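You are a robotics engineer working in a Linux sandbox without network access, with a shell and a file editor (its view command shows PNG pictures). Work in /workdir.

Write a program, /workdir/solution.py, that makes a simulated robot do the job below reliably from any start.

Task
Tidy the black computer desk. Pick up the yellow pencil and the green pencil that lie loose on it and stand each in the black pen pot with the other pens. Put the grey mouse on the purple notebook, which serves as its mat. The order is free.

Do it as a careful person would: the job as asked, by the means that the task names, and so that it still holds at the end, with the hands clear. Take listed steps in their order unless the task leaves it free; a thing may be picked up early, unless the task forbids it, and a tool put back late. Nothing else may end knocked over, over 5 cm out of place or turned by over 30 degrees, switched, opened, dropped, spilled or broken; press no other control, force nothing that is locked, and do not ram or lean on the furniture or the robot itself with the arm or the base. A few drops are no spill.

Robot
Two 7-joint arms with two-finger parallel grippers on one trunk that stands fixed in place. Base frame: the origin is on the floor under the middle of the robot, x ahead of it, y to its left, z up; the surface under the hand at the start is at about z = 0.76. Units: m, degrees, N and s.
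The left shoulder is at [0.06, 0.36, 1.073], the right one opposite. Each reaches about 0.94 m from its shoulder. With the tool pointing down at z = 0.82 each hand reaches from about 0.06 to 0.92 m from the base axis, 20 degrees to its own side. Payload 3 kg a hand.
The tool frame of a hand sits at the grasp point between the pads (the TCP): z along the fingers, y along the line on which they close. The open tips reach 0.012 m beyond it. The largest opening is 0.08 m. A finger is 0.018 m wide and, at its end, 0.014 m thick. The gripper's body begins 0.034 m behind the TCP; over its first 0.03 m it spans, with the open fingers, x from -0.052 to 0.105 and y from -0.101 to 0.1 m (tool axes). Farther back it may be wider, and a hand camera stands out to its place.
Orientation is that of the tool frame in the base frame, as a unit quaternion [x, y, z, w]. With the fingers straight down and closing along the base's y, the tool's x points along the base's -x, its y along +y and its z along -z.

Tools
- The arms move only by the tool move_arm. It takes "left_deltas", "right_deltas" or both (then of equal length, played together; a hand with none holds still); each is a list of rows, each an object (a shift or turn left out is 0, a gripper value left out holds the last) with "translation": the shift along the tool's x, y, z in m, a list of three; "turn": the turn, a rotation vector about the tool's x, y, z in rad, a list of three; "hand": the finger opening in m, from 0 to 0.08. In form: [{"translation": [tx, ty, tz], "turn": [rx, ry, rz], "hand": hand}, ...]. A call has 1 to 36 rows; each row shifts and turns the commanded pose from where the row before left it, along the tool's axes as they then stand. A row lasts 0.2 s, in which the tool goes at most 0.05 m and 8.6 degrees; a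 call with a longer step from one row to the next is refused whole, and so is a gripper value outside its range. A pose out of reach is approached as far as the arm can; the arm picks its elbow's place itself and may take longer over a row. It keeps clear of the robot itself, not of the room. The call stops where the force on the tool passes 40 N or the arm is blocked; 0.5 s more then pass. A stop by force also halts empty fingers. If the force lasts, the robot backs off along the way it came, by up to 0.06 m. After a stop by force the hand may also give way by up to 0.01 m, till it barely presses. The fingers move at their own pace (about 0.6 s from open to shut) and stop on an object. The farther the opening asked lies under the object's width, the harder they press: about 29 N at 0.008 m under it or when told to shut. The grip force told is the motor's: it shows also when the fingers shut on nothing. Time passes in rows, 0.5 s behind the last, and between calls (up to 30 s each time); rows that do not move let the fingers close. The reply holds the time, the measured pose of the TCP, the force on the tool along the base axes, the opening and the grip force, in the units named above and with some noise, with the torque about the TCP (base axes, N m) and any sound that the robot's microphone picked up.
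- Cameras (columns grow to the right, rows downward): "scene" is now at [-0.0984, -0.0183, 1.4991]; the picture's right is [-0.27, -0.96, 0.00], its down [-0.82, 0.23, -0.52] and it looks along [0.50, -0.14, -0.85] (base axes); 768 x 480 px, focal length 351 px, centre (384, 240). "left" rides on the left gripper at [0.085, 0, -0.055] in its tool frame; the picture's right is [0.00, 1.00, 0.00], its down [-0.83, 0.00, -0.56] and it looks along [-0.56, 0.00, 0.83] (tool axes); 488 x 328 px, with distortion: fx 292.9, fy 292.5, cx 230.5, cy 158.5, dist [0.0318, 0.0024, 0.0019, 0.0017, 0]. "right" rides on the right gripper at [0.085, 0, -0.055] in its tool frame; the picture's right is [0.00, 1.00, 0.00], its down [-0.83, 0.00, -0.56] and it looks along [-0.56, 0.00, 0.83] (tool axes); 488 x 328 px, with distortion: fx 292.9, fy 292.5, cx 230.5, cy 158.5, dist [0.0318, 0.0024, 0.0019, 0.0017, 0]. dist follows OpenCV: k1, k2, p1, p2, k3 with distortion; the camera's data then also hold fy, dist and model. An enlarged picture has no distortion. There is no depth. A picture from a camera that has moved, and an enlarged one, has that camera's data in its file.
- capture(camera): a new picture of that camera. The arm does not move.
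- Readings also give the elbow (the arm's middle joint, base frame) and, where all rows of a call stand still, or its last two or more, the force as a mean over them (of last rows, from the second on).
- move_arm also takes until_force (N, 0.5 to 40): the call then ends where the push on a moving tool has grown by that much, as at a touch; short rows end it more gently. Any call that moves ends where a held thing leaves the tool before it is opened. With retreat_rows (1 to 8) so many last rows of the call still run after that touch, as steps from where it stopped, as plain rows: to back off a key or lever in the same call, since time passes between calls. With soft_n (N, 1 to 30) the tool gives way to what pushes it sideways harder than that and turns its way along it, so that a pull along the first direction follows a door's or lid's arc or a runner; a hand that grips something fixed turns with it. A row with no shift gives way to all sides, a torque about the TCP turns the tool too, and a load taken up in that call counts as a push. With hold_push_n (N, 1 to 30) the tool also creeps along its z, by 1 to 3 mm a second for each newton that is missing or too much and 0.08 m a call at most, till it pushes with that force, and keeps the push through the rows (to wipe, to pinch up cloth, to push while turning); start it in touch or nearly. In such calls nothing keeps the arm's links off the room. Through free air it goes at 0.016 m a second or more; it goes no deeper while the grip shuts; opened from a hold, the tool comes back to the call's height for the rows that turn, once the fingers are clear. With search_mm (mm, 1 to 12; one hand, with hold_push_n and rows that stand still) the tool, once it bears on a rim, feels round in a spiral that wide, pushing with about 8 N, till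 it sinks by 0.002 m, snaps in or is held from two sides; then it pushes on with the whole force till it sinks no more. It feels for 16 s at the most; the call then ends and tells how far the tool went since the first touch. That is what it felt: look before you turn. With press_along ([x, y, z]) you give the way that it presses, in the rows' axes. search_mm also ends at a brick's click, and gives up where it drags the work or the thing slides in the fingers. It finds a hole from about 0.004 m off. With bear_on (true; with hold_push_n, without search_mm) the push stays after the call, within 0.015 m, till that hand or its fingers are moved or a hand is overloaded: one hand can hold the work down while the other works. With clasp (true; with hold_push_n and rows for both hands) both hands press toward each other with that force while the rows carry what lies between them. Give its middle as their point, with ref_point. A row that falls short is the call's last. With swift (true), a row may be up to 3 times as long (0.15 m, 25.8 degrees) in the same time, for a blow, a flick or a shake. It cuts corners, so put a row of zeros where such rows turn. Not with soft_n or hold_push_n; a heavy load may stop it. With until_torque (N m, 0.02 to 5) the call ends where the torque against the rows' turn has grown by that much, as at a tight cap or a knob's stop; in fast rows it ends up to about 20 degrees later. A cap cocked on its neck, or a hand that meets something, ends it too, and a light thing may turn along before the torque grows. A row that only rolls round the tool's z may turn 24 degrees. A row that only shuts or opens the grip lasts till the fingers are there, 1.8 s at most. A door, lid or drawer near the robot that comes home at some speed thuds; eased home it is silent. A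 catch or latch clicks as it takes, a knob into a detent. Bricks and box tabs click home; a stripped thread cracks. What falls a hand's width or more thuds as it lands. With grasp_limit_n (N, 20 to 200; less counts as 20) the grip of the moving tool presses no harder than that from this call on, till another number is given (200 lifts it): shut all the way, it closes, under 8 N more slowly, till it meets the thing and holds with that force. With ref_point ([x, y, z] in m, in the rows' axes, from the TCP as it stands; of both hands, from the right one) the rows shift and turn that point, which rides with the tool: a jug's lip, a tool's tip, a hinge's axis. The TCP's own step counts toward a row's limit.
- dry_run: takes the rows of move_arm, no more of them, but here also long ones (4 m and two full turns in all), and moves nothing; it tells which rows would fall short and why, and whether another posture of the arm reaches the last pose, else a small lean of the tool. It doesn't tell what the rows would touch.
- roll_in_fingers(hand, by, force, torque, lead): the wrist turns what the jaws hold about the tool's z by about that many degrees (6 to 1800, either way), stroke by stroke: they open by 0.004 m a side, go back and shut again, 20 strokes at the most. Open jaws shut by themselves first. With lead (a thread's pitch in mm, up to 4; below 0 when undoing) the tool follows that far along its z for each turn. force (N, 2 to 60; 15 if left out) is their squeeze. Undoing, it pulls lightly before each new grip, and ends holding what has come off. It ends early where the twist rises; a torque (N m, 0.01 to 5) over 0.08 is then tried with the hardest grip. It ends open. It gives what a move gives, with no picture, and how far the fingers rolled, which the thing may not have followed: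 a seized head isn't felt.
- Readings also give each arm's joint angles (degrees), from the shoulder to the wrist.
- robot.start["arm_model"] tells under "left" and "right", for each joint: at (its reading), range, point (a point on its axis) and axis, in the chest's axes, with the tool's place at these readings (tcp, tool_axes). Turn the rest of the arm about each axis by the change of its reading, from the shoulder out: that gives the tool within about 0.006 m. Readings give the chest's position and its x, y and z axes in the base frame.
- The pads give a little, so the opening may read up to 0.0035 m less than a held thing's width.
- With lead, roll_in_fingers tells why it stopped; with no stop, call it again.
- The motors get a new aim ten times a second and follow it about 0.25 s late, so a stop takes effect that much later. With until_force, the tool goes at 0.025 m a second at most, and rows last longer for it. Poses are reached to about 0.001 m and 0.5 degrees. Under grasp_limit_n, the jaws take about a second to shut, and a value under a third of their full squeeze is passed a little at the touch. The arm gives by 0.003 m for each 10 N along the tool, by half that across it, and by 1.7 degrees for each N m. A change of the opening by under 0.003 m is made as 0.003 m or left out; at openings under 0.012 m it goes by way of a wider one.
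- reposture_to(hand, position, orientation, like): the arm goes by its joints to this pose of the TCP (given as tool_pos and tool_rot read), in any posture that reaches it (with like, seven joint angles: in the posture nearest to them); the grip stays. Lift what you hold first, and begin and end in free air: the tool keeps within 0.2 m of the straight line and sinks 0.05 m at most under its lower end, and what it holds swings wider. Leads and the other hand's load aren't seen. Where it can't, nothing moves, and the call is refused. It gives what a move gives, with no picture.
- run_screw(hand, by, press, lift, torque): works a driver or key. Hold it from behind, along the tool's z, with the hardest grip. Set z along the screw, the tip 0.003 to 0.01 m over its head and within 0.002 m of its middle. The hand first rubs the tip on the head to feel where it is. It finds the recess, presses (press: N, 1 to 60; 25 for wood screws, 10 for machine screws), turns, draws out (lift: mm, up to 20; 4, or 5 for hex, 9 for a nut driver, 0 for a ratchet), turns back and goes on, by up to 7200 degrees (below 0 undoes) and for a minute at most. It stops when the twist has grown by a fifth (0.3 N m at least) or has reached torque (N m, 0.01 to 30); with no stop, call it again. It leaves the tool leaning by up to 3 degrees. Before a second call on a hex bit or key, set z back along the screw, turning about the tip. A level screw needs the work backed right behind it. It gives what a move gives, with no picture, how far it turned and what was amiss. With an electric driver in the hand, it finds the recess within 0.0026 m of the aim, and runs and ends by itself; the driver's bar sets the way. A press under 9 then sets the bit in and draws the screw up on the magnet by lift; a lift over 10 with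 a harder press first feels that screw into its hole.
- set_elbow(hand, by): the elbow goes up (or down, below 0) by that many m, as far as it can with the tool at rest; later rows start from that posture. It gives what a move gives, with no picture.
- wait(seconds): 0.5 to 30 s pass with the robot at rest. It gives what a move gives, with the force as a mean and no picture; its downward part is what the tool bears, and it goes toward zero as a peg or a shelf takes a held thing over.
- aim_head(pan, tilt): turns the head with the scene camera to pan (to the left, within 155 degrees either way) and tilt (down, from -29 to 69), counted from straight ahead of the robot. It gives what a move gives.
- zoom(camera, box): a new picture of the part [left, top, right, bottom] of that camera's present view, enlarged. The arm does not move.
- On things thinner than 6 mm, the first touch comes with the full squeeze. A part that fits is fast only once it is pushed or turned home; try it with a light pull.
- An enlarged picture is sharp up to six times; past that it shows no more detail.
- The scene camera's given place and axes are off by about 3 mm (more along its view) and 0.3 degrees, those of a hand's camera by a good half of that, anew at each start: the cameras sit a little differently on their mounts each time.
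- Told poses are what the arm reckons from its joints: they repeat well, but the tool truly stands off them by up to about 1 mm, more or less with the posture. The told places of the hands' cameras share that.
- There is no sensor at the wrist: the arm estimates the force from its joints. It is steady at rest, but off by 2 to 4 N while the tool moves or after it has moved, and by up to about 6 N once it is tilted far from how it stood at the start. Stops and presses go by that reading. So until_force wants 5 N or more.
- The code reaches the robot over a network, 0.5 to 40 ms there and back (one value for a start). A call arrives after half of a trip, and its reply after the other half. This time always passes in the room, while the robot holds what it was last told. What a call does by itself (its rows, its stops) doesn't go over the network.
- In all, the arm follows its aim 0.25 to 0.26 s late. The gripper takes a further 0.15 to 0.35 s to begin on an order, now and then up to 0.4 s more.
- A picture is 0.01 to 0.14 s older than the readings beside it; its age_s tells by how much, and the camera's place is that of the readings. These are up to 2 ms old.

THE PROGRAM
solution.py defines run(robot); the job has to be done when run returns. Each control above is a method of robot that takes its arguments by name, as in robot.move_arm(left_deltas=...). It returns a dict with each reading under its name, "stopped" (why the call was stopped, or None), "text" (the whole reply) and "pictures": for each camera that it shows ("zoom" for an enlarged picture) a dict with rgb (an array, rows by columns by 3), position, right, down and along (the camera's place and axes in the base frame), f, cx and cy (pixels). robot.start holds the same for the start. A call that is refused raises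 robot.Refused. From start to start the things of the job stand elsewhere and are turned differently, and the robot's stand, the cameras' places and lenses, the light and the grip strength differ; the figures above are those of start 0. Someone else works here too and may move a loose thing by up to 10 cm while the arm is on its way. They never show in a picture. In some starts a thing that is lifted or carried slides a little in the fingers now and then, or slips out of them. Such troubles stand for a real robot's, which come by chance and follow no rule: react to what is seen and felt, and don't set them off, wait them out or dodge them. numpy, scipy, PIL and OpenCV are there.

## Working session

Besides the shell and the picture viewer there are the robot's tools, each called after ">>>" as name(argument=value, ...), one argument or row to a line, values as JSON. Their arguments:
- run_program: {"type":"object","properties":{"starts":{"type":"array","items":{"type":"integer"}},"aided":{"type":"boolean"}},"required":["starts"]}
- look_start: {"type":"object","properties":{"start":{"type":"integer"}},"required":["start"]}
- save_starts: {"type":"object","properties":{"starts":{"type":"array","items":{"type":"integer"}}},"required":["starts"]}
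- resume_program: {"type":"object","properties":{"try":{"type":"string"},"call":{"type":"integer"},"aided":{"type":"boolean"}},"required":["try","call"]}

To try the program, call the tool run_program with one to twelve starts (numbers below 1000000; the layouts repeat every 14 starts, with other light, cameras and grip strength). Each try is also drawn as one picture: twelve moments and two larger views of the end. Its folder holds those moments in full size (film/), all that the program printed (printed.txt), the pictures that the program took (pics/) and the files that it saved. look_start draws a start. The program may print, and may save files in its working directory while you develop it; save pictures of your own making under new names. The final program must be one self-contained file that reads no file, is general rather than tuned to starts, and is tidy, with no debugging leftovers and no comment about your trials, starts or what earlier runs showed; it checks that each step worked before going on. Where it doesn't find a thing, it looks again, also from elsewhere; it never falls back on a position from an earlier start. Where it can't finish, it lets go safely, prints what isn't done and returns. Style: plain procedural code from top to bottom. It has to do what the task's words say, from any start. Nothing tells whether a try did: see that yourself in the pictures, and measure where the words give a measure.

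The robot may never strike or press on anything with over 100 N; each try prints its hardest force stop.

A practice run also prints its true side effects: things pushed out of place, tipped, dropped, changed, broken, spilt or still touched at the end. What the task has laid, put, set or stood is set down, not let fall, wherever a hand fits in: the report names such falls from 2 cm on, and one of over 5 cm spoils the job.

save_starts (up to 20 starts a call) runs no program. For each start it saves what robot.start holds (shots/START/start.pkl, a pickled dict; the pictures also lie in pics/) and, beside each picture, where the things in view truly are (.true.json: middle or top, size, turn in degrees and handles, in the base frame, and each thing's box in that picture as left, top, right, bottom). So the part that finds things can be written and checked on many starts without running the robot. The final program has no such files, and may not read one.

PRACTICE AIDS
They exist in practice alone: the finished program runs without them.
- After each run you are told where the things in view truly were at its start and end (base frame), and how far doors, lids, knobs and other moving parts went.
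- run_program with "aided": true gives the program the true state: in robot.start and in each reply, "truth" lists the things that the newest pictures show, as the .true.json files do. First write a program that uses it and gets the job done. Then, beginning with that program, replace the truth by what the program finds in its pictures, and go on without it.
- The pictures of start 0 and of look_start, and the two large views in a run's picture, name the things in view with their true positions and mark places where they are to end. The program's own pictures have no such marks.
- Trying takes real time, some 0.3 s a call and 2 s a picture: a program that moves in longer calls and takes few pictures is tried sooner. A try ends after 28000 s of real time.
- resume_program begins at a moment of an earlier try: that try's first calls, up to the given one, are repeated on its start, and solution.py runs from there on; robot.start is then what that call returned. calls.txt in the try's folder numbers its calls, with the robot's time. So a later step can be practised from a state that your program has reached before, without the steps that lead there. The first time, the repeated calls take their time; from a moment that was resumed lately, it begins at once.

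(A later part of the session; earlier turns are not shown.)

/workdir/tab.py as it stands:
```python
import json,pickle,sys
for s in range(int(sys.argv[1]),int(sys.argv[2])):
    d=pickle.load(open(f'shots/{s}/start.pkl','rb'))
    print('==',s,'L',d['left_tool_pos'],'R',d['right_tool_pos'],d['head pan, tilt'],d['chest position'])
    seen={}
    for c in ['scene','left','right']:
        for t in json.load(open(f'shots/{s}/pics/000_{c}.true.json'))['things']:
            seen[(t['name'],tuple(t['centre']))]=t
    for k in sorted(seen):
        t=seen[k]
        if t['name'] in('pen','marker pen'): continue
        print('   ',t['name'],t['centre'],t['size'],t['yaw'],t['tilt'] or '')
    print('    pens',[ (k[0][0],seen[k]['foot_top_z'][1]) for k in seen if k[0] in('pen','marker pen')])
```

```bash
cd /workdir; for s in 27 41 55 69 19 33 47 61 75; do python3 tab.py $s $((s+1)); done; python3 -c "
import cv2,numpy as np
for n,d in (('a','runs/002_start13'),('b','runs/003_start5')):
    s=cv2.imread(d+'/pics/000_scene.png'); l=cv2.imread(d+'/pics/000_left.png'); r=cv2.imread(d+'/pics/000_right.png')
    m=np.zeros((656,768+488,3),np.uint8); m[:480,:768]=s; m[:328,768:]=l; m[328:,768:]=r
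    cv2.imwrite('v/'+n+'.png',m)
import pickle
ims=[cv2.imread(f'shots/{s}/pics/000_scene.png') for s in (27,41,33,47)]
cv2.imwrite('v/c.png',np.vstack([np.hstack(ims[:2]),np.hstack(ims[2:])]))
"
```

```text
== 27 L [0.069, 0.7796, 1.1165] R [0.4095, 0.0366, 1.0799] [69.4, 37.5] [0.0001, -0.0001, 1.0732]
    notebook [-0.007, 0.834, 0.766] [0.155, 0.21, 0.013] 118.0 
    pencil [0.157, 1.222, 0.764] [0.172, 0.008, 0.008] 135.0 
    pencil [0.323, 0.846, 0.764] [0.172, 0.008, 0.008] 130.0 
    pens []
== 41 L [0.0686, 0.7798, 1.0863] R [0.3321, 0.0518, 1.1658] [59.9, 51.1] [-0.0, 0.0002, 1.0731]
    notebook [-0.007, 0.834, 0.766] [0.155, 0.21, 0.013] 118.0 
    pencil [0.157, 1.222, 0.764] [0.172, 0.008, 0.008] 135.0 
    pencil [0.323, 0.846, 0.764] [0.172, 0.008, 0.008] 130.0 
    pens []
== 55 L [0.068, 0.7797, 1.0725] R [0.5689, 0.0379, 1.1283] [77.3, 39.7] [0.0001, -0.0002, 1.0729]
    notebook [-0.007, 0.834, 0.766] [0.155, 0.21, 0.013] 118.0 
    pencil [0.157, 1.222, 0.764] [0.172, 0.008, 0.008] 135.0 
    pencil [0.323, 0.846, 0.764] [0.172, 0.008, 0.008] 130.0 
    pens []
== 69 L [0.352, 0.4481, 1.1188] R [0.484, 0.0293, 1.1444] [60.8, 33.4] [-0.0001, 0.0, 1.073]
    pencil [0.323, 0.846, 0.764] [0.172, 0.008, 0.008] 130.0 
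    pens []
== 19 L [0.3317, -0.0519, 1.1364] R [0.3398, -0.4674, 1.1284] [-55.8, 46.8] [0.0, -0.0001, 1.0729]
    keyboard [0.412, -0.549, 0.773] [0.44, 0.135, 0.026] -135.0 
    notebook [0.698, -0.689, 0.766] [0.155, 0.21, 0.013] 34.0 
    pen pot [0.462, -0.684, 0.809] [0.08, 0.08, 0.098] 135.0 
    pencil [0.344, -0.479, 0.764] [0.172, 0.008, 0.008] 55.0 
    pencil [0.68, -0.416, 0.764] [0.172, 0.008, 0.008] -29.0 
    pens [('p', 0.906), ('p', 0.906), ('p', 0.906), ('m', 0.899)]
== 33 L [0.3344, -0.0321, 1.1708] R [0.3534, -0.5267, 1.0838] [-52.3, 42.8] [0.0001, 0.0, 1.0729]
    keyboard [0.412, -0.549, 0.773] [0.44, 0.135, 0.026] -135.0 
    notebook [0.698, -0.689, 0.766] [0.155, 0.21, 0.013] 34.0 
    pen pot [0.462, -0.684, 0.809] [0.08, 0.08, 0.098] 135.0 
    pencil [0.344, -0.479, 0.764] [0.172, 0.008, 0.008] 55.0 
    pencil [0.68, -0.416, 0.764] [0.172, 0.008, 0.008] -29.0 
    pens [('p', 0.906), ('p', 0.906), ('p', 0.906), ('m', 0.899)]
== 47 L [0.3324, -0.0462, 1.1164] R [0.32, -0.4546, 1.1338] [-43.3, 40.8] [0.0001, -0.0001, 1.073]
    keyboard [0.412, -0.549, 0.773] [0.44, 0.135, 0.026] -135.0 
    notebook [0.698, -0.689, 0.766] [0.155, 0.21, 0.013] 34.0 
    pen pot [0.462, -0.684, 0.809] [0.08, 0.08, 0.098] 135.0 
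    pencil [0.344, -0.479, 0.764] [0.172, 0.008, 0.008] 55.0 
    pencil [0.68, -0.416, 0.764] [0.172, 0.008, 0.008] -29.0 
    pens [('p', 0.906), ('p', 0.906), ('p', 0.906), ('m', 0.899)]
== 61 L [0.4764, -0.0911, 1.0818] R [0.3079, -0.4402, 1.0853] [-31.7, 50.8] [0.0, -0.0001, 1.073]
    keyboard [0.412, -0.549, 0.773] [0.44, 0.135, 0.026] -135.0 
    notebook [0.698, -0.689, 0.766] [0.155, 0.21, 0.013] 34.0 
    pen pot [0.462, -0.684, 0.809] [0.08, 0.08, 0.098] 135.0 
    pencil [0.344, -0.479, 0.764] [0.172, 0.008, 0.008] 55.0 
    pencil [0.68, -0.416, 0.764] [0.172, 0.008, 0.008] -29.0 
    pens [('p', 0.906), ('p', 0.906), ('p', 0.906), ('m', 0.899)]
== 75 L [0.5809, -0.0416, 1.1056] R [0.3212, -0.4951, 1.1365] [-35.1, 45.9] [0.0, 0.0, 1.0732]
    computer mouse [0.173, -0.74, 0.779] [0.063, 0.112, 0.038] 2.0 
    keyboard [0.412, -0.549, 0.773] [0.44, 0.135, 0.026] -135.0 
    notebook [0.698, -0.689, 0.766] [0.155, 0.21, 0.013] 34.0 
    pen pot [0.462, -0.684, 0.809] [0.08, 0.08, 0.098] 135.0 
    pencil [0.344, -0.479, 0.764] [0.172, 0.008, 0.008] 55.0 
    pencil [0.68, -0.416, 0.764] [0.172, 0.008, 0.008] -29.0 
    pens [('p', 0.906), ('p', 0.906), ('p', 0.906), ('m', 0.899)]
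```

View /workdir/v/a.png

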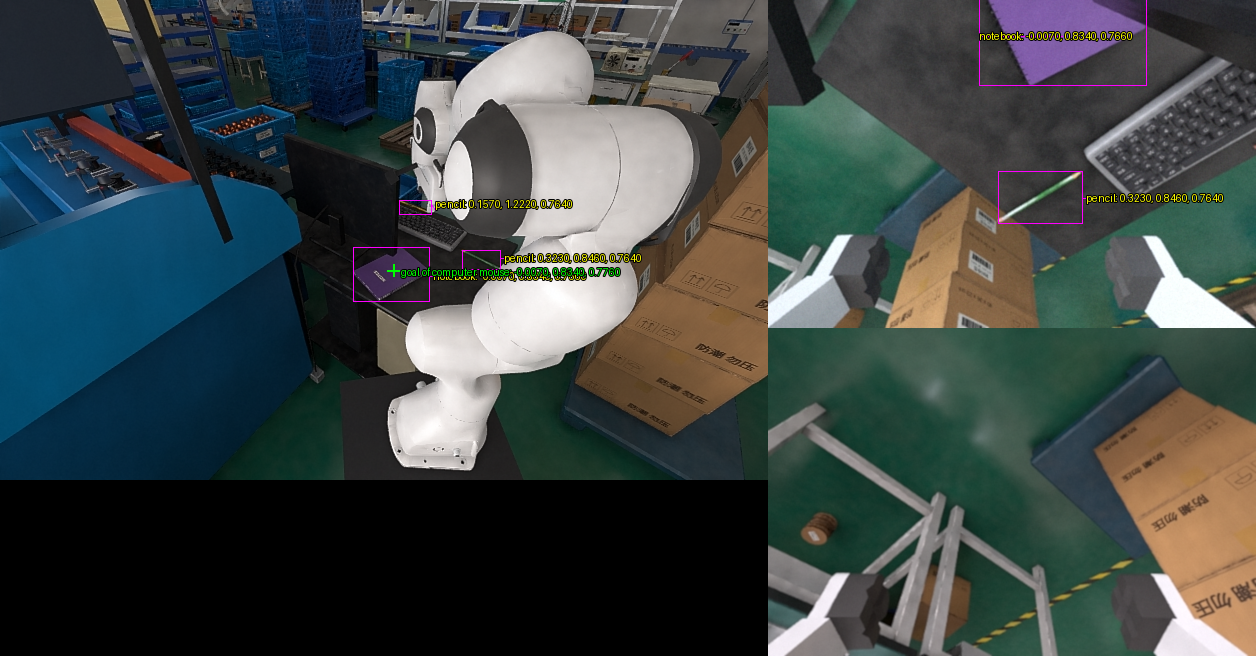

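View /workdir/v/c.png

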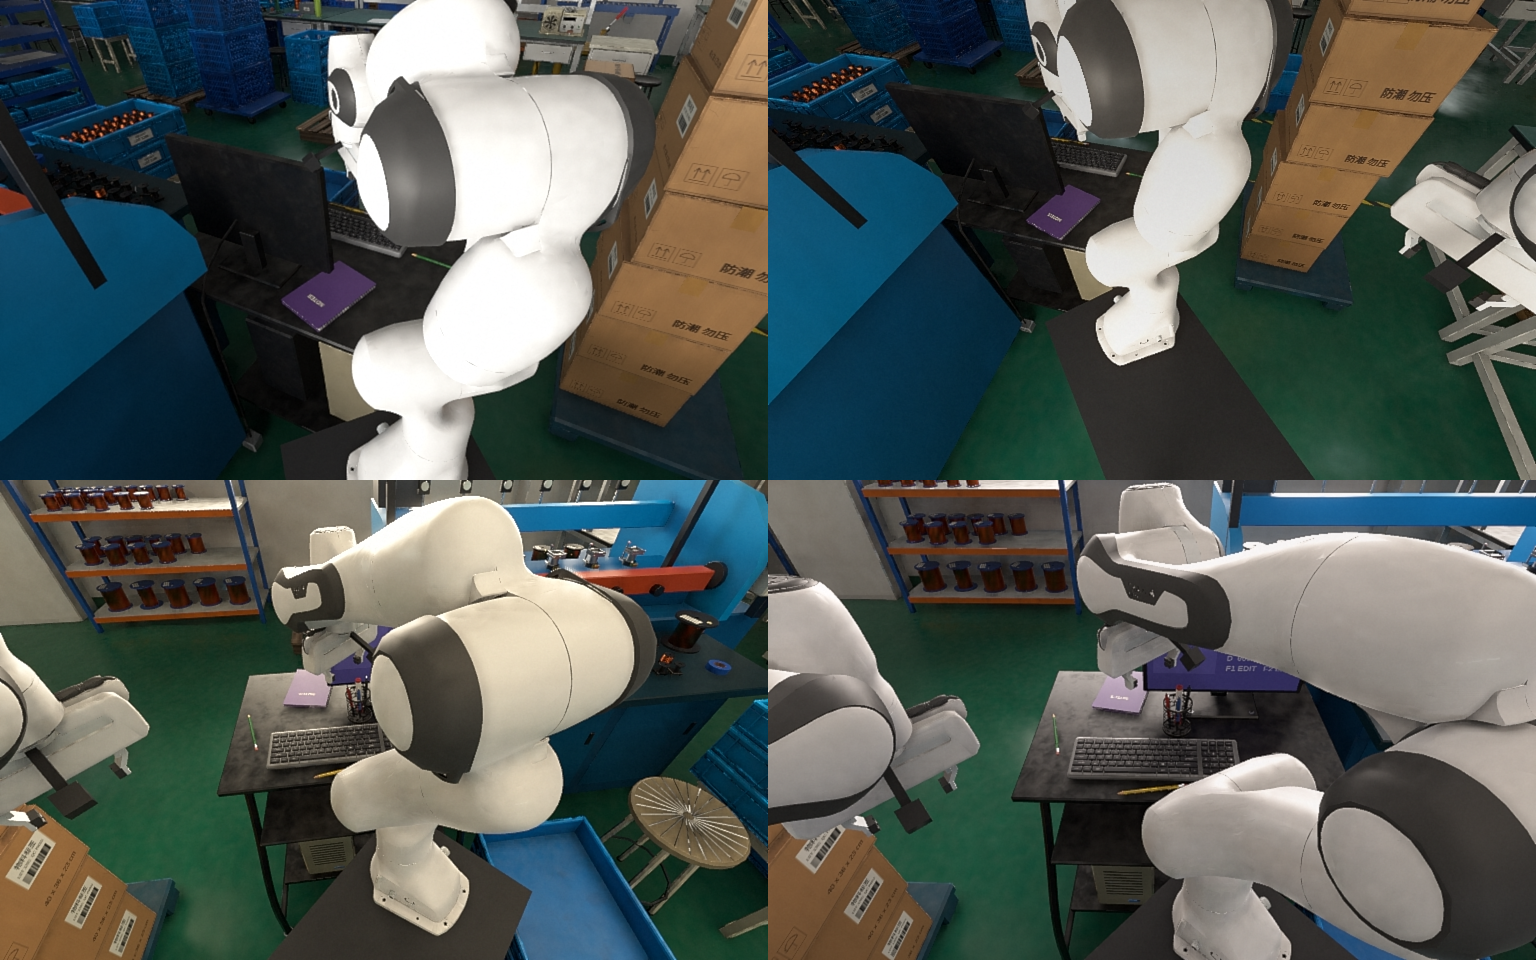

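```bash
cd /workdir; mkdir -p dev; cat > dev/base.py <<'E'
import numpy as np, cv2, pickle, time
from scipy.spatial.transform import Rotation as Rot
S={}
def note(r):
    S.update({k:v for k,v in r.items() if k!='pictures'}); return r
def pose(h):
    return np.array(S[h+'_tool_pos'],float), Rot.from_quat(S[h+'_tool_rot']).as_matrix()
def rows_to(h,p,R,hand=None,step=0.045,ang=8):
    p0,R0=pose(h); p=np.array(p,float)
    rv=Rot.from_matrix(R0.T@R).as_rotvec()
    n=int(max(1,np.ceil(np.linalg.norm(p-p0)/step),np.ceil(np.degrees(np.linalg.norm(rv))/ang)))
    rows=[]
    for i in range(n):
        Ri=R0@Rot.from_rotvec(rv*i/n).as_matrix()
        r={'translation':list(Ri.T@(p-p0)/n),'turn':list(rv/n)}
        if hand is not None: r['hand']=hand
        rows.append(r)
    return rows
def go(robot,h,p,R,hand=None,step=0.045,ang=8,**k):
    rows=rows_to(h,p,R,hand,step,ang)
    for i in range(0,len(rows),36):
        r=note(robot.move_arm(**{h+'_deltas':rows[i:i+36]},**k))
    print('go',h,np.round(p,3),'->',S[h+'_tool_pos'],r['stopped'],S[h+'_joint angles'],'t',S['time'],list(r.get('pictures',{})))
    return r
def down(yaw,tilt=0):
    # yaw 0: camera side towards the robot; tilt>0: z leans to the side away from the camera
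    return Rot.from_euler('z',yaw,degrees=True).as_matrix()@np.diag([-1.,1,-1])@Rot.from_euler('y',-tilt,degrees=True).as_matrix()
def show(r):
    for t in r.get('truth',[]): print('   ',t)
E
cat dev/base.py > solution.py; cat >> solution.py <<'E'
def run(robot):
    note(robot.start)
    print(robot.start.keys()); print(robot.start.get('truth'))
    print([a for a in dir(robot) if not a.startswith('_')])
    pan=S['head pan, tilt'][0]
    if pan>40:
        p,R=pose('left')
        r=go(robot,'left',[p[0],p[1],1.35],R)
        print(r['text'])
        r=go(robot,'left',[0.2,0.95,1.35],down(120,0))
        r=robot.capture(camera='left'); print(r.get('truth'))
        r=go(robot,'left',[0.15,1.05,1.35],down(135,0))
        r=robot.capture(camera='left'); print(r.get('truth'))
        r=robot.capture(camera='scene'); print(r.get('truth'))
    else:
        r=robot.zoom(camera='scene',box=[190,90,550,315]); print(r['text'], {k:(v if k!='rgb' else v.shape) for k,v in r['pictures']['zoom'].items()})
        r=robot.zoom(camera='scene',box=[385,105,465,185]); print(r['text'], {k:(v if k!='rgb' else v.shape) for k,v in r['pictures']['zoom'].items()})
        r=robot.zoom(camera='right',box=[240,0,380,140]); print(r['text'], {k:(v if k!='rgb' else v.shape) for k,v in r['pictures']['zoom'].items()})
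        r=robot.aim_head(pan=0,tilt=45); print(r['text'], r['pictures'].keys())
        r=robot.dry_run(left_deltas=[{'translation':[-0.9,0,0]}]); print(r)
        r=robot.dry_run(left_deltas=[{'translation':[-0.1,0,0],'turn':[0,-1.2,0]}]); print(r)
E
```

```text
(no output)
```

>>> run_program(
  starts=[0,13],
  aided=true,
)

```text
start 0: the program ran to its end; ended at 1 s after 6 calls; force stops 0; side effects: none; picture: runs/005_start0/film.png
truly, at the start (base frame, m): pencil middle [0.339, 0.008, 0.764], turned 87.0 degrees; pen pot middle [0.559, -0.318, 0.809], turned 8.0 degrees; pencil middle [0.575, 0.171, 0.764], turned -78.0 degrees; computer mouse middle [0.406, -0.498, 0.779], turned -103.0 degrees; notebook middle [0.747, 0.091, 0.766], turned -97.0 degrees; pen middle [0.542, -0.296, 0.835], turned -48.0 degrees; pen middle [0.549, -0.327, 0.824], turned -22.0 degrees; marker pen middle [0.545, -0.313, 0.832], turned -114.0 degrees; pen middle [0.558, -0.298, 0.83], turned -41.0 degrees; keyboard middle [0.43, -0.056, 0.773], turned -90.0 degrees
truly, at the end (base frame, m): pencil middle [0.339, 0.008, 0.764], turned 87.0 degrees; pen pot middle [0.559, -0.318, 0.809], turned 8.0 degrees; pencil middle [0.575, 0.171, 0.764], turned -78.0 degrees; computer mouse middle [0.406, -0.498, 0.779], turned -103.0 degrees; notebook middle [0.747, 0.091, 0.766], turned -97.0 degrees; pen middle [0.542, -0.296, 0.835], turned -48.0 degrees; pen middle [0.549, -0.327, 0.824], turned -22.0 degrees; marker pen middle [0.545, -0.313, 0.832], turned -114.0 degrees; pen middle [0.558, -0.298, 0.83], turned -41.0 degrees; keyboard middle [0.43, -0.056, 0.773], turned -90.0 degrees
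8]}, {'name': 'computer mouse', 'centre': [0.406, -0.498, 0.779], 'size': [0.063, 0.112, 0.038], 'yaw': -103.0, 'tilt': 0, 'foot_top_z': [0.76, 0.798]}, {'name': 'notebook', 'centre': [0.747, 0.091, 0.766], 'size': [0.155, 0.21, 0.013], 'yaw': -97.0, 'tilt': 0, 'foot_top_z': [0.76, 0.773]}, {'name': 'pen', 'centre': [0.542, -0.296, 0.835], 'size': [0.142, 0.012, 0.01], 'yaw': -48.0, 'tilt': 92, 'foot_top_z': [0.763, 0.906]}, {'name': 'pen', 'centre': [0.549, -0.327, 0.824], 'size': [0.142, 0.012, 0.01], 'yaw': -22.0, 'tilt': 123, 'foot_top_z': [0.761, 0.886]}, {'name': 'marker pen', 'centre': [0.545, -0.313, 0.832], 'size': [0.135, 0.02, 0.018], 'yaw': -114.0, 'tilt': 88, 'foot_top_z': [0.764, 0.9]}, {'name': 'pen', 'centre': [0.558, -0.298, 0.83], 'size': [0.142, 0.012, 0.01], 'yaw': -41.0, 'tilt': 74, 'foot_top_z': [0.761, 0.899]}, {'name': 'keyboard', 'centre': [0.43, -0.056, 0.773], 'size': [0.44, 0.135, 0.026], 'yaw': -90.0, 'tilt': 0, 'foot_top_z': [0.76, 0.786]}], 'pictures': {}}
{'stopped': None, 'text': 'every row is in reach', 'every row is in reach': '', 'truth': [{'name': 'pencil', 'centre': [0.339, 0.008, 0.764], 'size': [0.172, 0.008, 0.008], 'yaw': 87.0, 'tilt': 0, 'foot_top_z': [0.76, 0.768]}, {'name': 'pen pot', 'centre': [0.559, -0.318, 0.809], 'size': [0.08, 0.08, 0.098], 'yaw': 8.0, 'tilt': 0, 'foot_top_z': [0.76, 0.858]}, {'name': 'pencil', 'centre': [0.575, 0.171, 0.764], 'size': [0.172, 0.008, 0.008], 'yaw': -78.0, 'tilt': 0, 'foot_top_z': [0.76, 0.768]}, {'name': 'computer mouse', 'centre': [0.406, -0.498, 0.779], 'size': [0.063, 0.112, 0.038], 'yaw': -103.0, 'tilt': 0, 'foot_top_z': [0.76, 0.798]}, {'name': 'notebook', 'centre': [0.747, 0.091, 0.766], 'size': [0.155, 0.21, 0.013], 'yaw': -97.0, 'tilt': 0, 'foot_top_z': [0.76, 0.773]}, {'name': 'pen',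 'centre': [0.542, -0.296, 0.835], 'size': [0.142, 0.012, 0.01], 'yaw': -48.0, 'tilt': 92, 'foot_top_z': [0.763, 0.906]}, {'name': 'pen', 'centre': [0.549, -0.327, 0.824], 'size': [0.142, 0.012, 0.01], 'yaw': -22.0, 'tilt': 123, 'foot_top_z': [0.761, 0.886]}, {'name': 'marker pen', 'centre': [0.545, -0.313, 0.832], 'size': [0.135, 0.02, 0.018], 'yaw': -114.0, 'tilt': 88, 'foot_top_z': [0.764, 0.9]}, {'name': 'pen', 'centre': [0.558, -0.298, 0.83], 'size': [0.142, 0.012, 0.01], 'yaw': -41.0, 'tilt': 74, 'foot_top_z': [0.761, 0.899]}, {'name': 'keyboard', 'centre': [0.43, -0.056, 0.773], 'size': [0.44, 0.135, 0.026], 'yaw': -90.0, 'tilt': 0, 'foot_top_z': [0.76, 0.786]}], 'pictures': {}}

start 13: the program ran to its end; ended at 7 s after 6 calls; force stops 0; side effects: none; picture: runs/005_start13/film.png
truly, at the start (base frame, m): pencil middle [0.157, 1.222, 0.764], turned 135.0 degrees; pencil middle [0.323, 0.846, 0.764], turned 130.0 degrees; notebook middle [-0.007, 0.834, 0.766], turned 118.0 degrees
truly, at the end (base frame, m): pencil middle [0.157, 1.222, 0.764], turned 135.0 degrees; pen pot middle [-0.016, 1.063, 0.809], turned 45.0 degrees; computer mouse middle [-0.058, 1.342, 0.779], turned 154.0 degrees; notebook middle [-0.007, 0.834, 0.766], turned 118.0 degrees
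0.0
right_joint angles: [30.6, 17.1, 5.2, 84.8, -1.6, 78.1, 35.8]
right_elbow: [0.2041, -0.266, 1.3509]
left joints allow a turn about the tool's z of: [130.0, -220.0]
chest position: [0.0001, -0.0, 1.073]
chest axes: [[1.0, 0.0, -0.0001], [0.0, 1.0, -0.0001], [0.0001, 0.0001, 1.0]]
head pan, tilt: [81.4, 39.0]
go left [0.2  0.95 1.35] -> [0.2006, 0.9512, 1.3497] None [-76.5, 22.5, -0.1, 44.9, 0.0, 112.7, 43.4] t 5.4 []
[{'name': 'pencil', 'centre': [0.157, 1.222, 0.764], 'size': [0.172, 0.008, 0.008], 'yaw': 135.0, 'tilt': 0, 'foot_top_z': [0.76, 0.768]}, {'name': 'pen pot', 'centre': [-0.016, 1.063, 0.809], 'size': [0.08, 0.08, 0.098], 'yaw': 45.0, 'tilt': 0, 'foot_top_z': [0.76, 0.858]}, {'name': 'pencil', 'centre': [0.323, 0.846, 0.764], 'size': [0.172, 0.008, 0.008], 'yaw': 130.0, 'tilt': 0, 'foot_top_z': [0.76, 0.768]}, {'name': 'computer mouse', 'centre': [-0.058, 1.342, 0.779], 'size': [0.063, 0.112, 0.038], 'yaw': 154.0, 'tilt': 0, 'foot_top_z': [0.76, 0.798]}, {'name': 'notebook', 'centre': [-0.007, 0.834, 0.766], 'size': [0.155, 0.21, 0.013], 'yaw': 118.0, 'tilt': 0, 'foot_top_z': [0.76, 0.773]}]
go left [0.15 1.05 1.35] -> [0.1926, 0.9655, 1.3506] None [-78.6, 32.8, 2.5, 27.2, -1.7, 120.0, 45.0] t 7.0 []
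[{'name': 'pencil', 'centre': [0.157, 1.222, 0.764], 'size': [0.172, 0.008, 0.008], 'yaw': 135.0, 'tilt': 0, 'foot_top_z': [0.76, 0.768]}, {'name': 'pen pot', 'centre': [-0.016, 1.063, 0.809], 'size': [0.08, 0.08, 0.098], 'yaw': 45.0, 'tilt': 0, 'foot_top_z': [0.76, 0.858]}, {'name': 'pencil', 'centre': [0.323, 0.846, 0.764], 'size': [0.172, 0.008, 0.008], 'yaw': 130.0, 'tilt': 0, 'foot_top_z': [0.76, 0.768]}, {'name': 'computer mouse', 'centre': [-0.058, 1.342, 0.779], 'size': [0.063, 0.112, 0.038], 'yaw': 154.0, 'tilt': 0, 'foot_top_z': [0.76, 0.798]}, {'name': 'notebook', 'centre': [-0.007, 0.834, 0.766], 'size': [0.155, 0.21, 0.013], 'yaw': 118.0, 'tilt': 0, 'foot_top_z': [0.76, 0.773]}]
[{'name': 'pencil', 'centre': [0.157, 1.222, 0.764], 'size': [0.172, 0.008, 0.008], 'yaw': 135.0, 'tilt': 0, 'foot_top_z': [0.76, 0.768]}, {'name': 'pen pot', 'centre': [-0.016, 1.063, 0.809], 'size': [0.08, 0.08, 0.098], 'yaw': 45.0, 'tilt': 0, 'foot_top_z': [0.76, 0.858]}, {'name': 'computer mouse', 'centre': [-0.058, 1.342, 0.779], 'size': [0.063, 0.112, 0.038], 'yaw': 154.0, 'tilt': 0, 'foot_top_z': [0.76, 0.798]}, {'name': 'notebook', 'centre': [-0.007, 0.834, 0.766], 'size': [0.155, 0.21, 0.013], 'yaw': 118.0, 'tilt': 0, 'foot_top_z': [0.76, 0.773]}]
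```

```bash
cd /workdir; ls runs/005_start0 runs/005_start0/pics runs/005_start13/pics; cat runs/005_start0/calls.txt | cut -c1-200; grep -v "^left_\|^right_\|^chest" runs/005_start0/printed.txt | cut -c1-700; python3 -c "
import cv2,glob
for f in sorted(glob.glob('runs/005_start*/pics/*.png')): print(f,cv2.imread(f).shape)"
```

```text
runs/005_start0:
calls.txt
film
film.png
pics
printed.txt
solution.py

runs/005_start0/pics:
000_left.json
000_left.png
000_right.json
000_right.png
000_scene.json
000_scene.png
001_zoom.json
001_zoom.png
002_zoom.json
002_zoom.png
003_zoom.json
003_zoom.png

runs/005_start13/pics:
000_left.json
000_left.png
000_right.json
000_right.png
000_scene.json
000_scene.png
004_left.json
004_left.png
006_left.json
006_left.png
007_scene.json
007_scene.png
1 0.0 s zoom
2 0.1 s zoom
3 0.1 s zoom
4 1.4 s aim_head
5 1.4 s dry_run
6 1.4 s dry_run
dict_keys(['stopped', 'text', 'time', 'left_tool_pos', 'left_tool_rot', 'left_force', 'left_wrist_torque', 'left_width', 'left_grip_force', 'left_joint angles', 'left_elbow', 'right_tool_pos', 'right_tool_rot', 'right_force', 'right_wrist_torque', 'right_width', 'right_grip_force', 'right_joint angles', 'right_elbow', 'chest position', 'chest axes', 'head pan, tilt', 'truth', 'pictures', 'arm_model'])
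[{'name': 'pencil', 'centre': [0.339, 0.008, 0.764], 'size': [0.172, 0.008, 0.008], 'yaw': 87.0, 'tilt': 0, 'foot_top_z': [0.76, 0.768]}, {'name': 'pen pot', 'centre': [0.559, -0.318, 0.809], 'size': [0.08, 0.08, 0.098], 'yaw': 8.0, 'tilt': 0, 'foot_top_z': [0.76, 0.858]}, {'name': 'pencil', 'centre': [0.575, 0.171, 0.764], 'size': [0.172, 0.008, 0.008], 'yaw': -78.0, 'tilt': 0, 'foot_top_z': [0.76, 0.768]}, {'name': 'computer mouse', 'centre': [0.406, -0.498, 0.779], 'size': [0.063, 0.112, 0.038], 'yaw': -103.0, 'tilt': 0, 'foot_top_z': [0.76, 0.798]}, {'name': 'notebook', 'centre': [0.747, 0.091, 0.766], 'size': [0.155, 0.21, 0.013], 'yaw': -97.0, 'tilt': 0, 'foot_top_z': [0.76, 0.773]}, {
['Refused', 'start']
2.13 times; it has an f, cx and cy of its own {'position': array([-0.0984, -0.0183,  1.4991]), 'right': array([-0.2687, -0.9632,  0.    ]), 'down': array([-0.8227,  0.2295, -0.5201]), 'along': array([ 0.5009, -0.1398, -0.8541]), 'f': 747.9, 'cx': 413.9, 'cy': 320.0, 'age_s': 0.045, 'rgb': (480, 768, 3)}
6.00 times; it has an f, cx and cy of its own {'position': array([-0.0984, -0.0183,  1.4991]), 'right': array([-0.2687, -0.9632,  0.    ]), 'down': array([-0.8227,  0.2295, -0.5201]), 'along': array([ 0.5009, -0.1398, -0.8541]), 'f': 2103.6, 'cx': 138.0, 'cy': 810.0, 'age_s': 0.038, 'rgb': (480, 768, 3)}
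2.35 times; it has an f, cx and cy of its own {'position': array([ 0.4542, -0.4037,  1.1549]), 'right': array([ 7.e-04,  1.e+00, -3.e-04]), 'down': array([ 8.267e-01, -5.000e-04,  5.627e-01]), 'along': array([ 5.627e-01, -6.000e-04, -8.267e-01]), 'f': 688.7, 'cx': 59.1, 'cy': 370.8, 'age_s': 0.023, 'rgb': (327, 488, 3)}
time: 1.4
head pan, tilt: [-0.1, 44.9] dict_keys([])
{'stopped': None, 'text': 'left hand would fall short: row 1 (row 1: the arm is stretched; short by 0.495 m and 0.0 degrees; no clear posture reaches the last pose from here)', 'left hand would fall short': 'row 1 (row 1: the arm is stretched; short by 0.495 m and 0.0 degrees; no clear posture reaches the last pose from here)', 'truth': [{'name': 'pencil', 'centre': [0.339, 0.008, 0.764], 'size': [0.172, 0.008, 0.008], 'yaw': 87.0, 'tilt': 0, 'foot_top_z': [0.76, 0.768]}, {'name': 'pen pot', 'centre': [0.559, -0.318, 0.809], 'size': [0.08, 0.08, 0.098], 'yaw': 8.0, 'tilt': 0, 'foot_top_z': [0.76, 0.858]}, {'name': 'pencil', 'centre': [0.575, 0.171, 0.764], 'size': [0.172, 0.008, 0.008], 'yaw
{'stopped': None, 'text': 'every row is in reach', 'every row is in reach': '', 'truth': [{'name': 'pencil', 'centre': [0.339, 0.008, 0.764], 'size': [0.172, 0.008, 0.008], 'yaw': 87.0, 'tilt': 0, 'foot_top_z': [0.76, 0.768]}, {'name': 'pen pot', 'centre': [0.559, -0.318, 0.809], 'size': [0.08, 0.08, 0.098], 'yaw': 8.0, 'tilt': 0, 'foot_top_z': [0.76, 0.858]}, {'name': 'pencil', 'centre': [0.575, 0.171, 0.764], 'size': [0.172, 0.008, 0.008], 'yaw': -78.0, 'tilt': 0, 'foot_top_z': [0.76, 0.768]}, {'name': 'computer mouse', 'centre': [0.406, -0.498, 0.779], 'size': [0.063, 0.112, 0.038], 'yaw': -103.0, 'tilt': 0, 'foot_top_z': [0.76, 0.798]}, {'name': 'notebook', 'centre': [0.747, 0.091, 0.766
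runs/005_start0/pics/000_left.png (328, 488, 3)
runs/005_start0/pics/000_right.png (328, 488, 3)
runs/005_start0/pics/000_scene.png (480, 768, 3)
runs/005_start0/pics/001_zoom.png (480, 768, 3)
runs/005_start0/pics/002_zoom.png (480, 768, 3)
runs/005_start0/pics/003_zoom.png (327, 488, 3)
runs/005_start13/pics/000_left.png (328, 488, 3)
runs/005_start13/pics/000_right.png (328, 488, 3)
runs/005_start13/pics/000_scene.png (480, 768, 3)
runs/005_start13/pics/004_left.png (328, 488, 3)
runs/005_start13/pics/006_left.png (328, 488, 3)
runs/005_start13/pics/007_scene.png (480, 768, 3)
```

```bash
cd /workdir; cat > dev/tile.py <<'E'
import sys,cv2,numpy as np
def tile(ims,cols,out,scale=1):
    ims=[cv2.imread(i) if isinstance(i,str) else i for i in ims]
    if scale!=1: ims=[cv2.resize(i,None,fx=scale,fy=scale,interpolation=cv2.INTER_AREA if scale<1 else cv2.INTER_CUBIC) for i in ims]
    rows=[]
    for i in range(0,len(ims),cols):
        g=ims[i:i+cols]; h=max(x.shape[0] for x in g)
        rows.append(np.hstack([np.pad(x,((0,h-x.shape[0]),(0,0),(0,0))) for x in g]))
    w=max(r.shape[1] for r in rows)
    cv2.imwrite(out,np.vstack([np.pad(r,((0,0),(0,w-r.shape[1]),(0,0))) for r in rows]))
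if __name__=='__main__':
    tile(sys.argv[4:],int(sys.argv[2]),sys.argv[1],float(sys.argv[3]))
E
python3 dev/tile.py v/a.png 2 1 runs/005_start0/pics/00[123]_zoom.png runs/005_start13/pics/004_left.png
```

```text
(no output)
```

View /workdir/v/a.png

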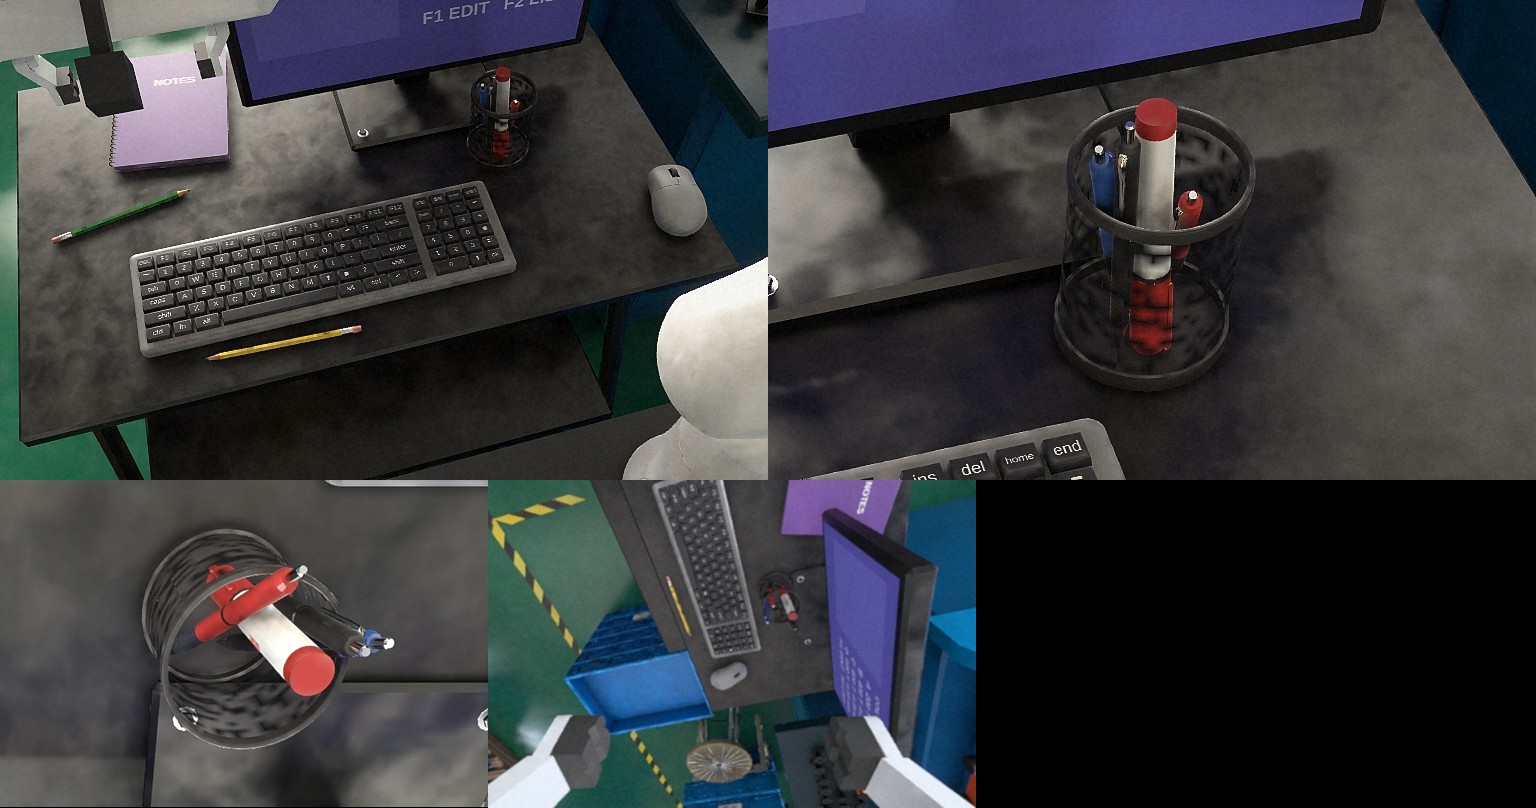

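View /workdir/runs/005_start13/film.png

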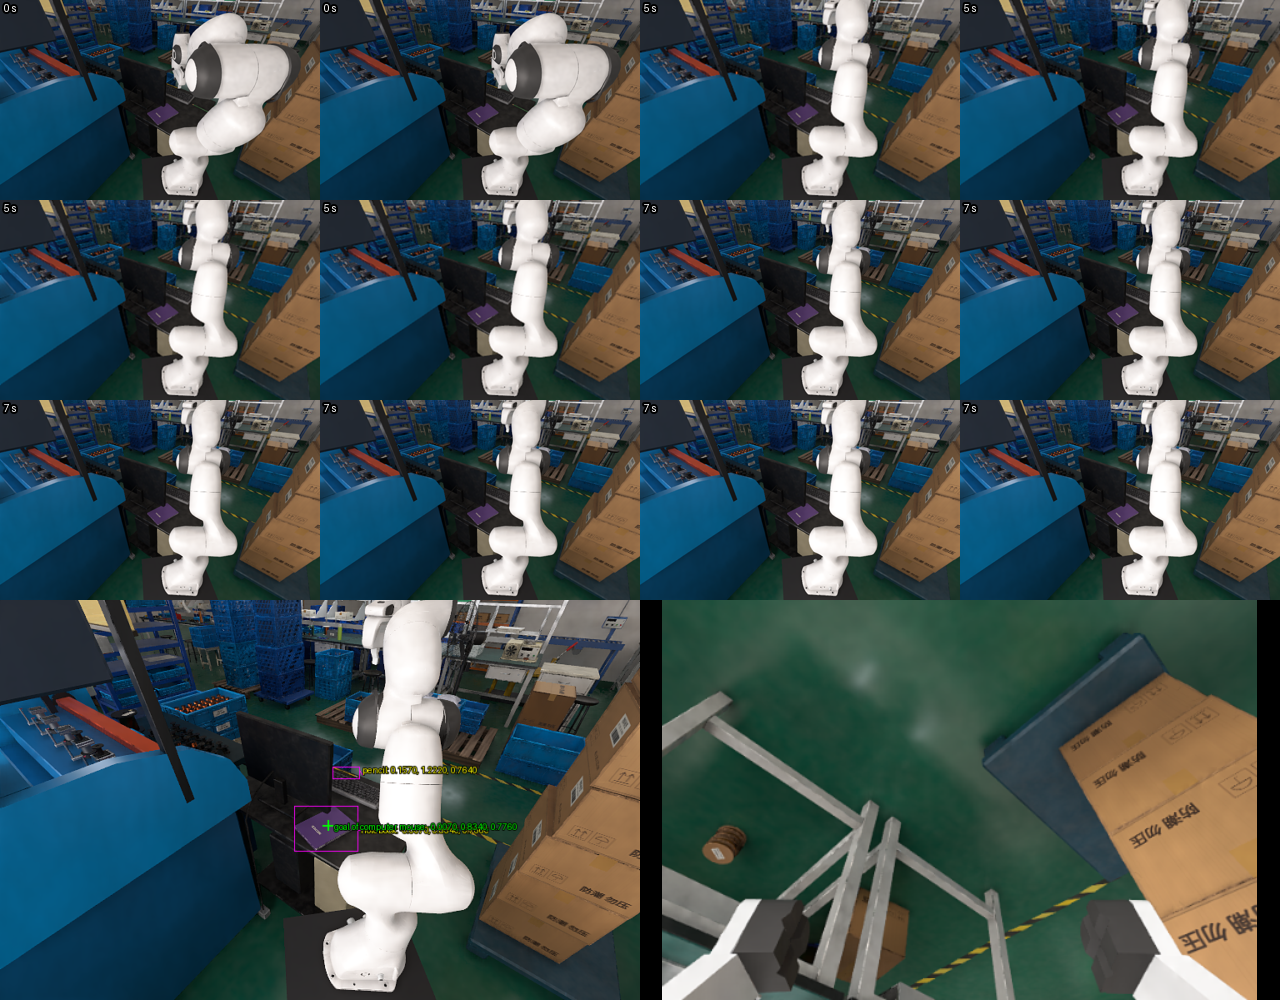

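```bash
cd /workdir; cat > dev/pens.py <<'E'
import json,numpy as np
for s in range(13):
    seen={}
    for k in (s,s+14):
      for c in ['scene','left','right']:
        try: T=json.load(open(f'shots/{k}/pics/000_{c}.true.json'))['things']
        except Exception: continue
        for t in T: seen[(t['name'],tuple(t['centre']))]=t
    pot=[np.array(k[1]) for k in seen if k[0]=='pen pot'][0]
    print(s,[(k[0][0],list(map(int,np.round((np.array(k[1])-pot)[:2]*1000))),seen[k]['tilt']) for k in seen if k[0] in('pen','marker pen')])
E
python3 dev/pens.py
cat > dev/kin.py <<'E'
def fk(model,q):
    q=np.atleast_2d(q); n=len(q)
    R=np.tile(np.eye(3),(n,1,1)); t=np.zeros((n,3)); P=[];A=[]
    for j in range(7):
        a=np.array(model['axis'][j]); a=a/np.linalg.norm(a); p=np.array(model['point'][j])+[0,0,1.073]
        P.append(R@p+t); A.append(R@a)
        Rj=Rot.from_rotvec(np.radians(q[:,j]-model['at'][j])[:,None]*a).as_matrix()
        t=t+np.einsum('nij,nj->ni',R,p-Rj@p); R=R@Rj
    return R@(np.array(model['tcp'])+[0,0,1.073])+t, R@np.array(model['tool_axes']).T, np.stack(P,1), np.stack(A,1)
E
cat dev/base.py dev/kin.py > solution.py; cat >> solution.py <<'E'
def rep(robot,h,q):
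    m=robot.start['arm_model'][h]
    p,R,_,_=fk(m,np.array(q,float))
    t0=time.time(); s0=S['time']
    try:
        r=note(robot.reposture_to(hand=h,position=list(p[0]),orientation=list(Rot.from_matrix(R[0]).as_quat()),like=list(map(float,q))))
        print('rep',h,q,'->',S[h+'_joint angles'],np.round(p[0],4),S[h+'_tool_pos'],r['stopped'],'dt',round(S['time']-s0,1),round(time.time()-t0,1))
    except robot.Refused as e: print('refused',q,e)
def run(robot):
    note(robot.start)
    go(robot,'left',[0.40,0.26,1.15],down(0),hand=0.02)
    # right camera looks along +y at the left gripper
    go(robot,'right',[0.42,-0.12,1.12],down(90,56))
    r=robot.capture(camera='right')
    r=robot.zoom(camera='right',box=[110,20,350,180])
    r=robot.zoom(camera='right',box=[110,120,350,280])
    go(robot,'left',[0.40,0.26,1.15],down(90),hand=0.02)
    r=robot.capture(camera='right')
    r=robot.zoom(camera='right',box=[110,120,350,280])
    go(robot,'left',[0.40,0.26,1.15],down(0),hand=0.02)
    go(robot,'right',[0.42,-0.36,1.12],down(0,0))
    for tilt in (0,25,35,45,52):
        t0=time.time()
        go(robot,'left',[0.36,0.235,0.86],down(0,-tilt),hand=0.02)
        go(robot,'left',[0.36,0.235,0.80],down(0,-tilt),hand=0.02)
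        r=go(robot,'left',[0.36,0.235,0.755],down(0,-tilt),step=0.002,until_force=6)
        print('tilt',tilt,S['left_tool_pos'],S['left_force'],S['left_wrist_torque'],time.time()-t0)
        go(robot,'left',[0.36,0.235,0.86],down(0,-tilt),hand=0.02)
    go(robot,'left',[0.40,0.26,1.15],down(0),hand=0.02)
    rep(robot,'left',[0,-20,0,120,0,70,0])
    rep(robot,'left',[20,-20,-20,120,-10,70,0])
    rep(robot,'left',[20,-20,-20,120,-10,70,-170])
    rep(robot,'left',[-30,-20,40,120,20,50,-170])
    rep(robot,'left',[-30,-20,40,120,100,50,-170])
    rep(robot,'left',[-30,-20,40,120,102,50,-170])
    p,R=pose('left')
    go(robot,'left',p+[0,0,0.03],R)
    go(robot,'left',p+[0,0,-0.1],R)
    go(robot,'left',p,R)
    go(robot,'left',p,R)
E
```

```text
0 [('p', [-17, 22], 92), ('p', [-10, -9], 123), ('m', [-14, 5], 88), ('p', [-1, 20], 74)]
1 [('p', [13, -25], 91), ('p', [-28, 1], 97), ('p', [-15, 24], 83), ('m', [17, -2], 90)]
2 [('p', [8, -28], 83), ('p', [27, -9], 97), ('m', [-15, 7], 90), ('p', [-6, 27], 91), ('p', [-6, 28], 91)]
3 [('p', [0, -9], 76), ('m', [17, -5], 110), ('p', [-9, -2], 56), ('p', [-2, 11], 123)]
4 [('p', [-22, -18], 91), ('m', [1, -17], 90), ('p', [-4, 28], 97), ('p', [21, 20], 83), ('p', [21, 19], 83)]
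5 [('p', [-19, 21], 97), ('p', [6, 28], 83), ('p', [-8, -27], 91), ('m', [10, -13], 90)]
6 [('p', [-27, -7], 91), ('p', [27, 9], 83), ('m', [-6, -16], 90), ('p', [8, 27], 97)]
7 [('p', [-28, 1], 97), ('p', [13, -25], 91), ('p', [-16, 24], 83), ('m', [16, -2], 90)]
8 [('p', [-28, 1], 97), ('p', [13, -25], 91), ('p', [-16, 24], 83), ('m', [16, -2], 90)]
9 [('p', [13, -25], 91), ('p', [-28, 1], 97), ('p', [-15, 24], 83), ('m', [16, -2], 90)]
10 [('p', [8, -27], 83), ('p', [-6, 27], 91), ('p', [27, -8], 97), ('m', [-15, 7], 90)]
11 [('p', [-23, -17], 97), ('p', [26, -12], 91), ('p', [-27, 10], 83), ('m', [14, 8], 90)]
12 [('p', [4, -28], 91), ('p', [-26, 11], 97), ('m', [15, -8], 90), ('p', [-6, 28], 83)]
```

>>> run_program(
  starts=[0],
)

```text
start 0: the program ran to its end; ended at 66 s after 41 calls; force stops 0; side effects: none; picture: runs/006_start0/film.png
truly, at the start (base frame, m): pencil middle [0.339, 0.008, 0.764], turned 87.0 degrees; pen pot middle [0.559, -0.318, 0.809], turned 8.0 degrees; pencil middle [0.575, 0.171, 0.764], turned -78.0 degrees; computer mouse middle [0.406, -0.498, 0.779], turned -103.0 degrees; notebook middle [0.747, 0.091, 0.766], turned -97.0 degrees; pen middle [0.542, -0.296, 0.835], turned -48.0 degrees; pen middle [0.549, -0.327, 0.824], turned -22.0 degrees; marker pen middle [0.545, -0.313, 0.832], turned -114.0 degrees; pen middle [0.558, -0.298, 0.83], turned -41.0 degrees; keyboard middle [0.43, -0.056, 0.773], turned -90.0 degrees
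truly, at the end (base frame, m): pencil middle [0.339, 0.008, 0.764], turned 87.0 degrees; pen pot middle [0.559, -0.318, 0.809], turned 8.0 degrees; pencil middle [0.575, 0.171, 0.764], turned -78.0 degrees; computer mouse middle [0.406, -0.498, 0.779], turned -103.0 degrees; notebook middle [0.747, 0.091, 0.766], turned -97.0 degrees; pen middle [0.542, -0.296, 0.835], turned -48.0 degrees; marker pen middle [0.545, -0.313, 0.832], turned -114.0 degrees; pen middle [0.549, -0.327, 0.824], turned -22.0 degrees; pen middle [0.558, -0.298, 0.83], turned -41.0 degrees
ong as the tool got [31.3, 25.6, -13.3, 137.2, 19.5, 63.6, 0.8] t 39.8 []
tilt 45 [0.3602, 0.2348, 0.7756] [1.0, 0.0, 0.0] [0.06, 0.25, 0.1] 6.157913684844971
go left [0.36  0.235 0.86 ] -> [0.3596, 0.2351, 0.86] None [31.6, 11.9, -15.1, 139.9, 14.8, 73.1, 6.0] t 40.7 []
go left [0.36  0.235 0.86 ] -> [0.36, 0.2348, 0.8602] None [30.4, 16.9, -14.7, 134.7, 15.6, 81.0, 4.1] t 41.5 []
go left [0.36  0.235 0.8  ] -> [0.3604, 0.2355, 0.7999] None [29.4, 26.1, -13.0, 133.0, 18.0, 74.4, 1.2] t 42.4 []
go left [0.36  0.235 0.755] -> [0.3601, 0.2359, 0.7752] stopped in row 15 (left hand): the force on the tool changed by as much as was asked; the commanded pose now lies on the row's line, as far along as the tool got [28.9, 29.8, -12.2, 132.0, 19.0, 71.7, 0.2] t 46.0 []
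tilt 52 [0.3601, 0.2359, 0.7752] [1.1, 0.1, 0.8] [-0.13, 0.36, 0.06] 5.663177490234375
go left [0.36  0.235 0.86 ] -> [0.3594, 0.2348, 0.8598] None [29.4, 16.4, -13.7, 135.2, 15.5, 80.3, 5.1] t 47.0 []
go left [0.4  0.26 1.15] -> [0.4023, 0.26, 1.1508] None [27.2, -37.4, -8.8, 141.4, -5.4, 75.8, 21.3] t 48.9 []
rep left [0, -20, 0, 120, 0, 70, 0] -> [-0.1, -19.8, 0.0, 119.8, 0.1, 70.2, -0.1] [0.5445 0.36   1.2241] [0.5452, 0.3601, 1.2244] None dt 1.5 1.9
rep left [20, -20, -20, 120, -10, 70, 0] -> [18.8, -19.9, -19.0, 120.1, -9.7, 69.9, -0.2] [0.5486 0.3957 1.2128] [0.5486, 0.3956, 1.2128] None dt 1.3 1.4
rep left [20, -20, -20, 120, -10, 70, -170] -> [20.1, -19.8, -20.1, 119.8, -10.1, 70.2, -169.8] [0.5487 0.3958 1.2128] [0.5494, 0.3957, 1.2125] None dt 4.7 5.2
rep left [-30, -20, 40, 120, 20, 50, -170] -> [-26.0, -19.0, 36.7, 120.2, 17.7, 49.5, -168.6] [0.6014 0.2098 1.2293] [0.6012, 0.2099, 1.2287] None dt 2.3 2.7
rep left [-30, -20, 40, 120, 100, 50, -170] -> [-26.8, -19.0, 37.7, 119.8, 98.9, 48.8, -169.9] [0.6167 0.1184 1.3221] [0.617, 0.1177, 1.3227] None dt 2.7 3.2
rep left [-30, -20, 40, 120, 102, 50, -170] -> [-26.5, -19.1, 37.3, 119.9, 100.8, 48.7, -170.0] [0.6176 0.1182 1.3256] [0.6169, 0.1181, 1.3257] None dt 0.7 0.9
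go left [0.617 0.118 1.356] -> [0.6176, 0.1184, 1.3552] None [-26.6, -19.5, 36.7, 116.9, 97.5, 49.0, -165.3] t 62.9 []
go left [0.617 0.118 1.226] -> [0.6171, 0.1168, 1.2257] None [-26.1, -14.6, 39.7, 127.8, 111.4, 48.2, -186.8] t 64.0 []
go left [0.617 0.118 1.326] -> [0.6176, 0.1187, 1.3261] None [-25.9, -18.9, 36.8, 119.8, 100.3, 48.5, -169.6] t 65.2 []
go left [0.617 0.118 1.326] -> [0.6174, 0.1177, 1.3256] None [-25.8, -18.9, 36.8, 119.8, 100.7, 48.4, -169.9] t 65.9 []
```

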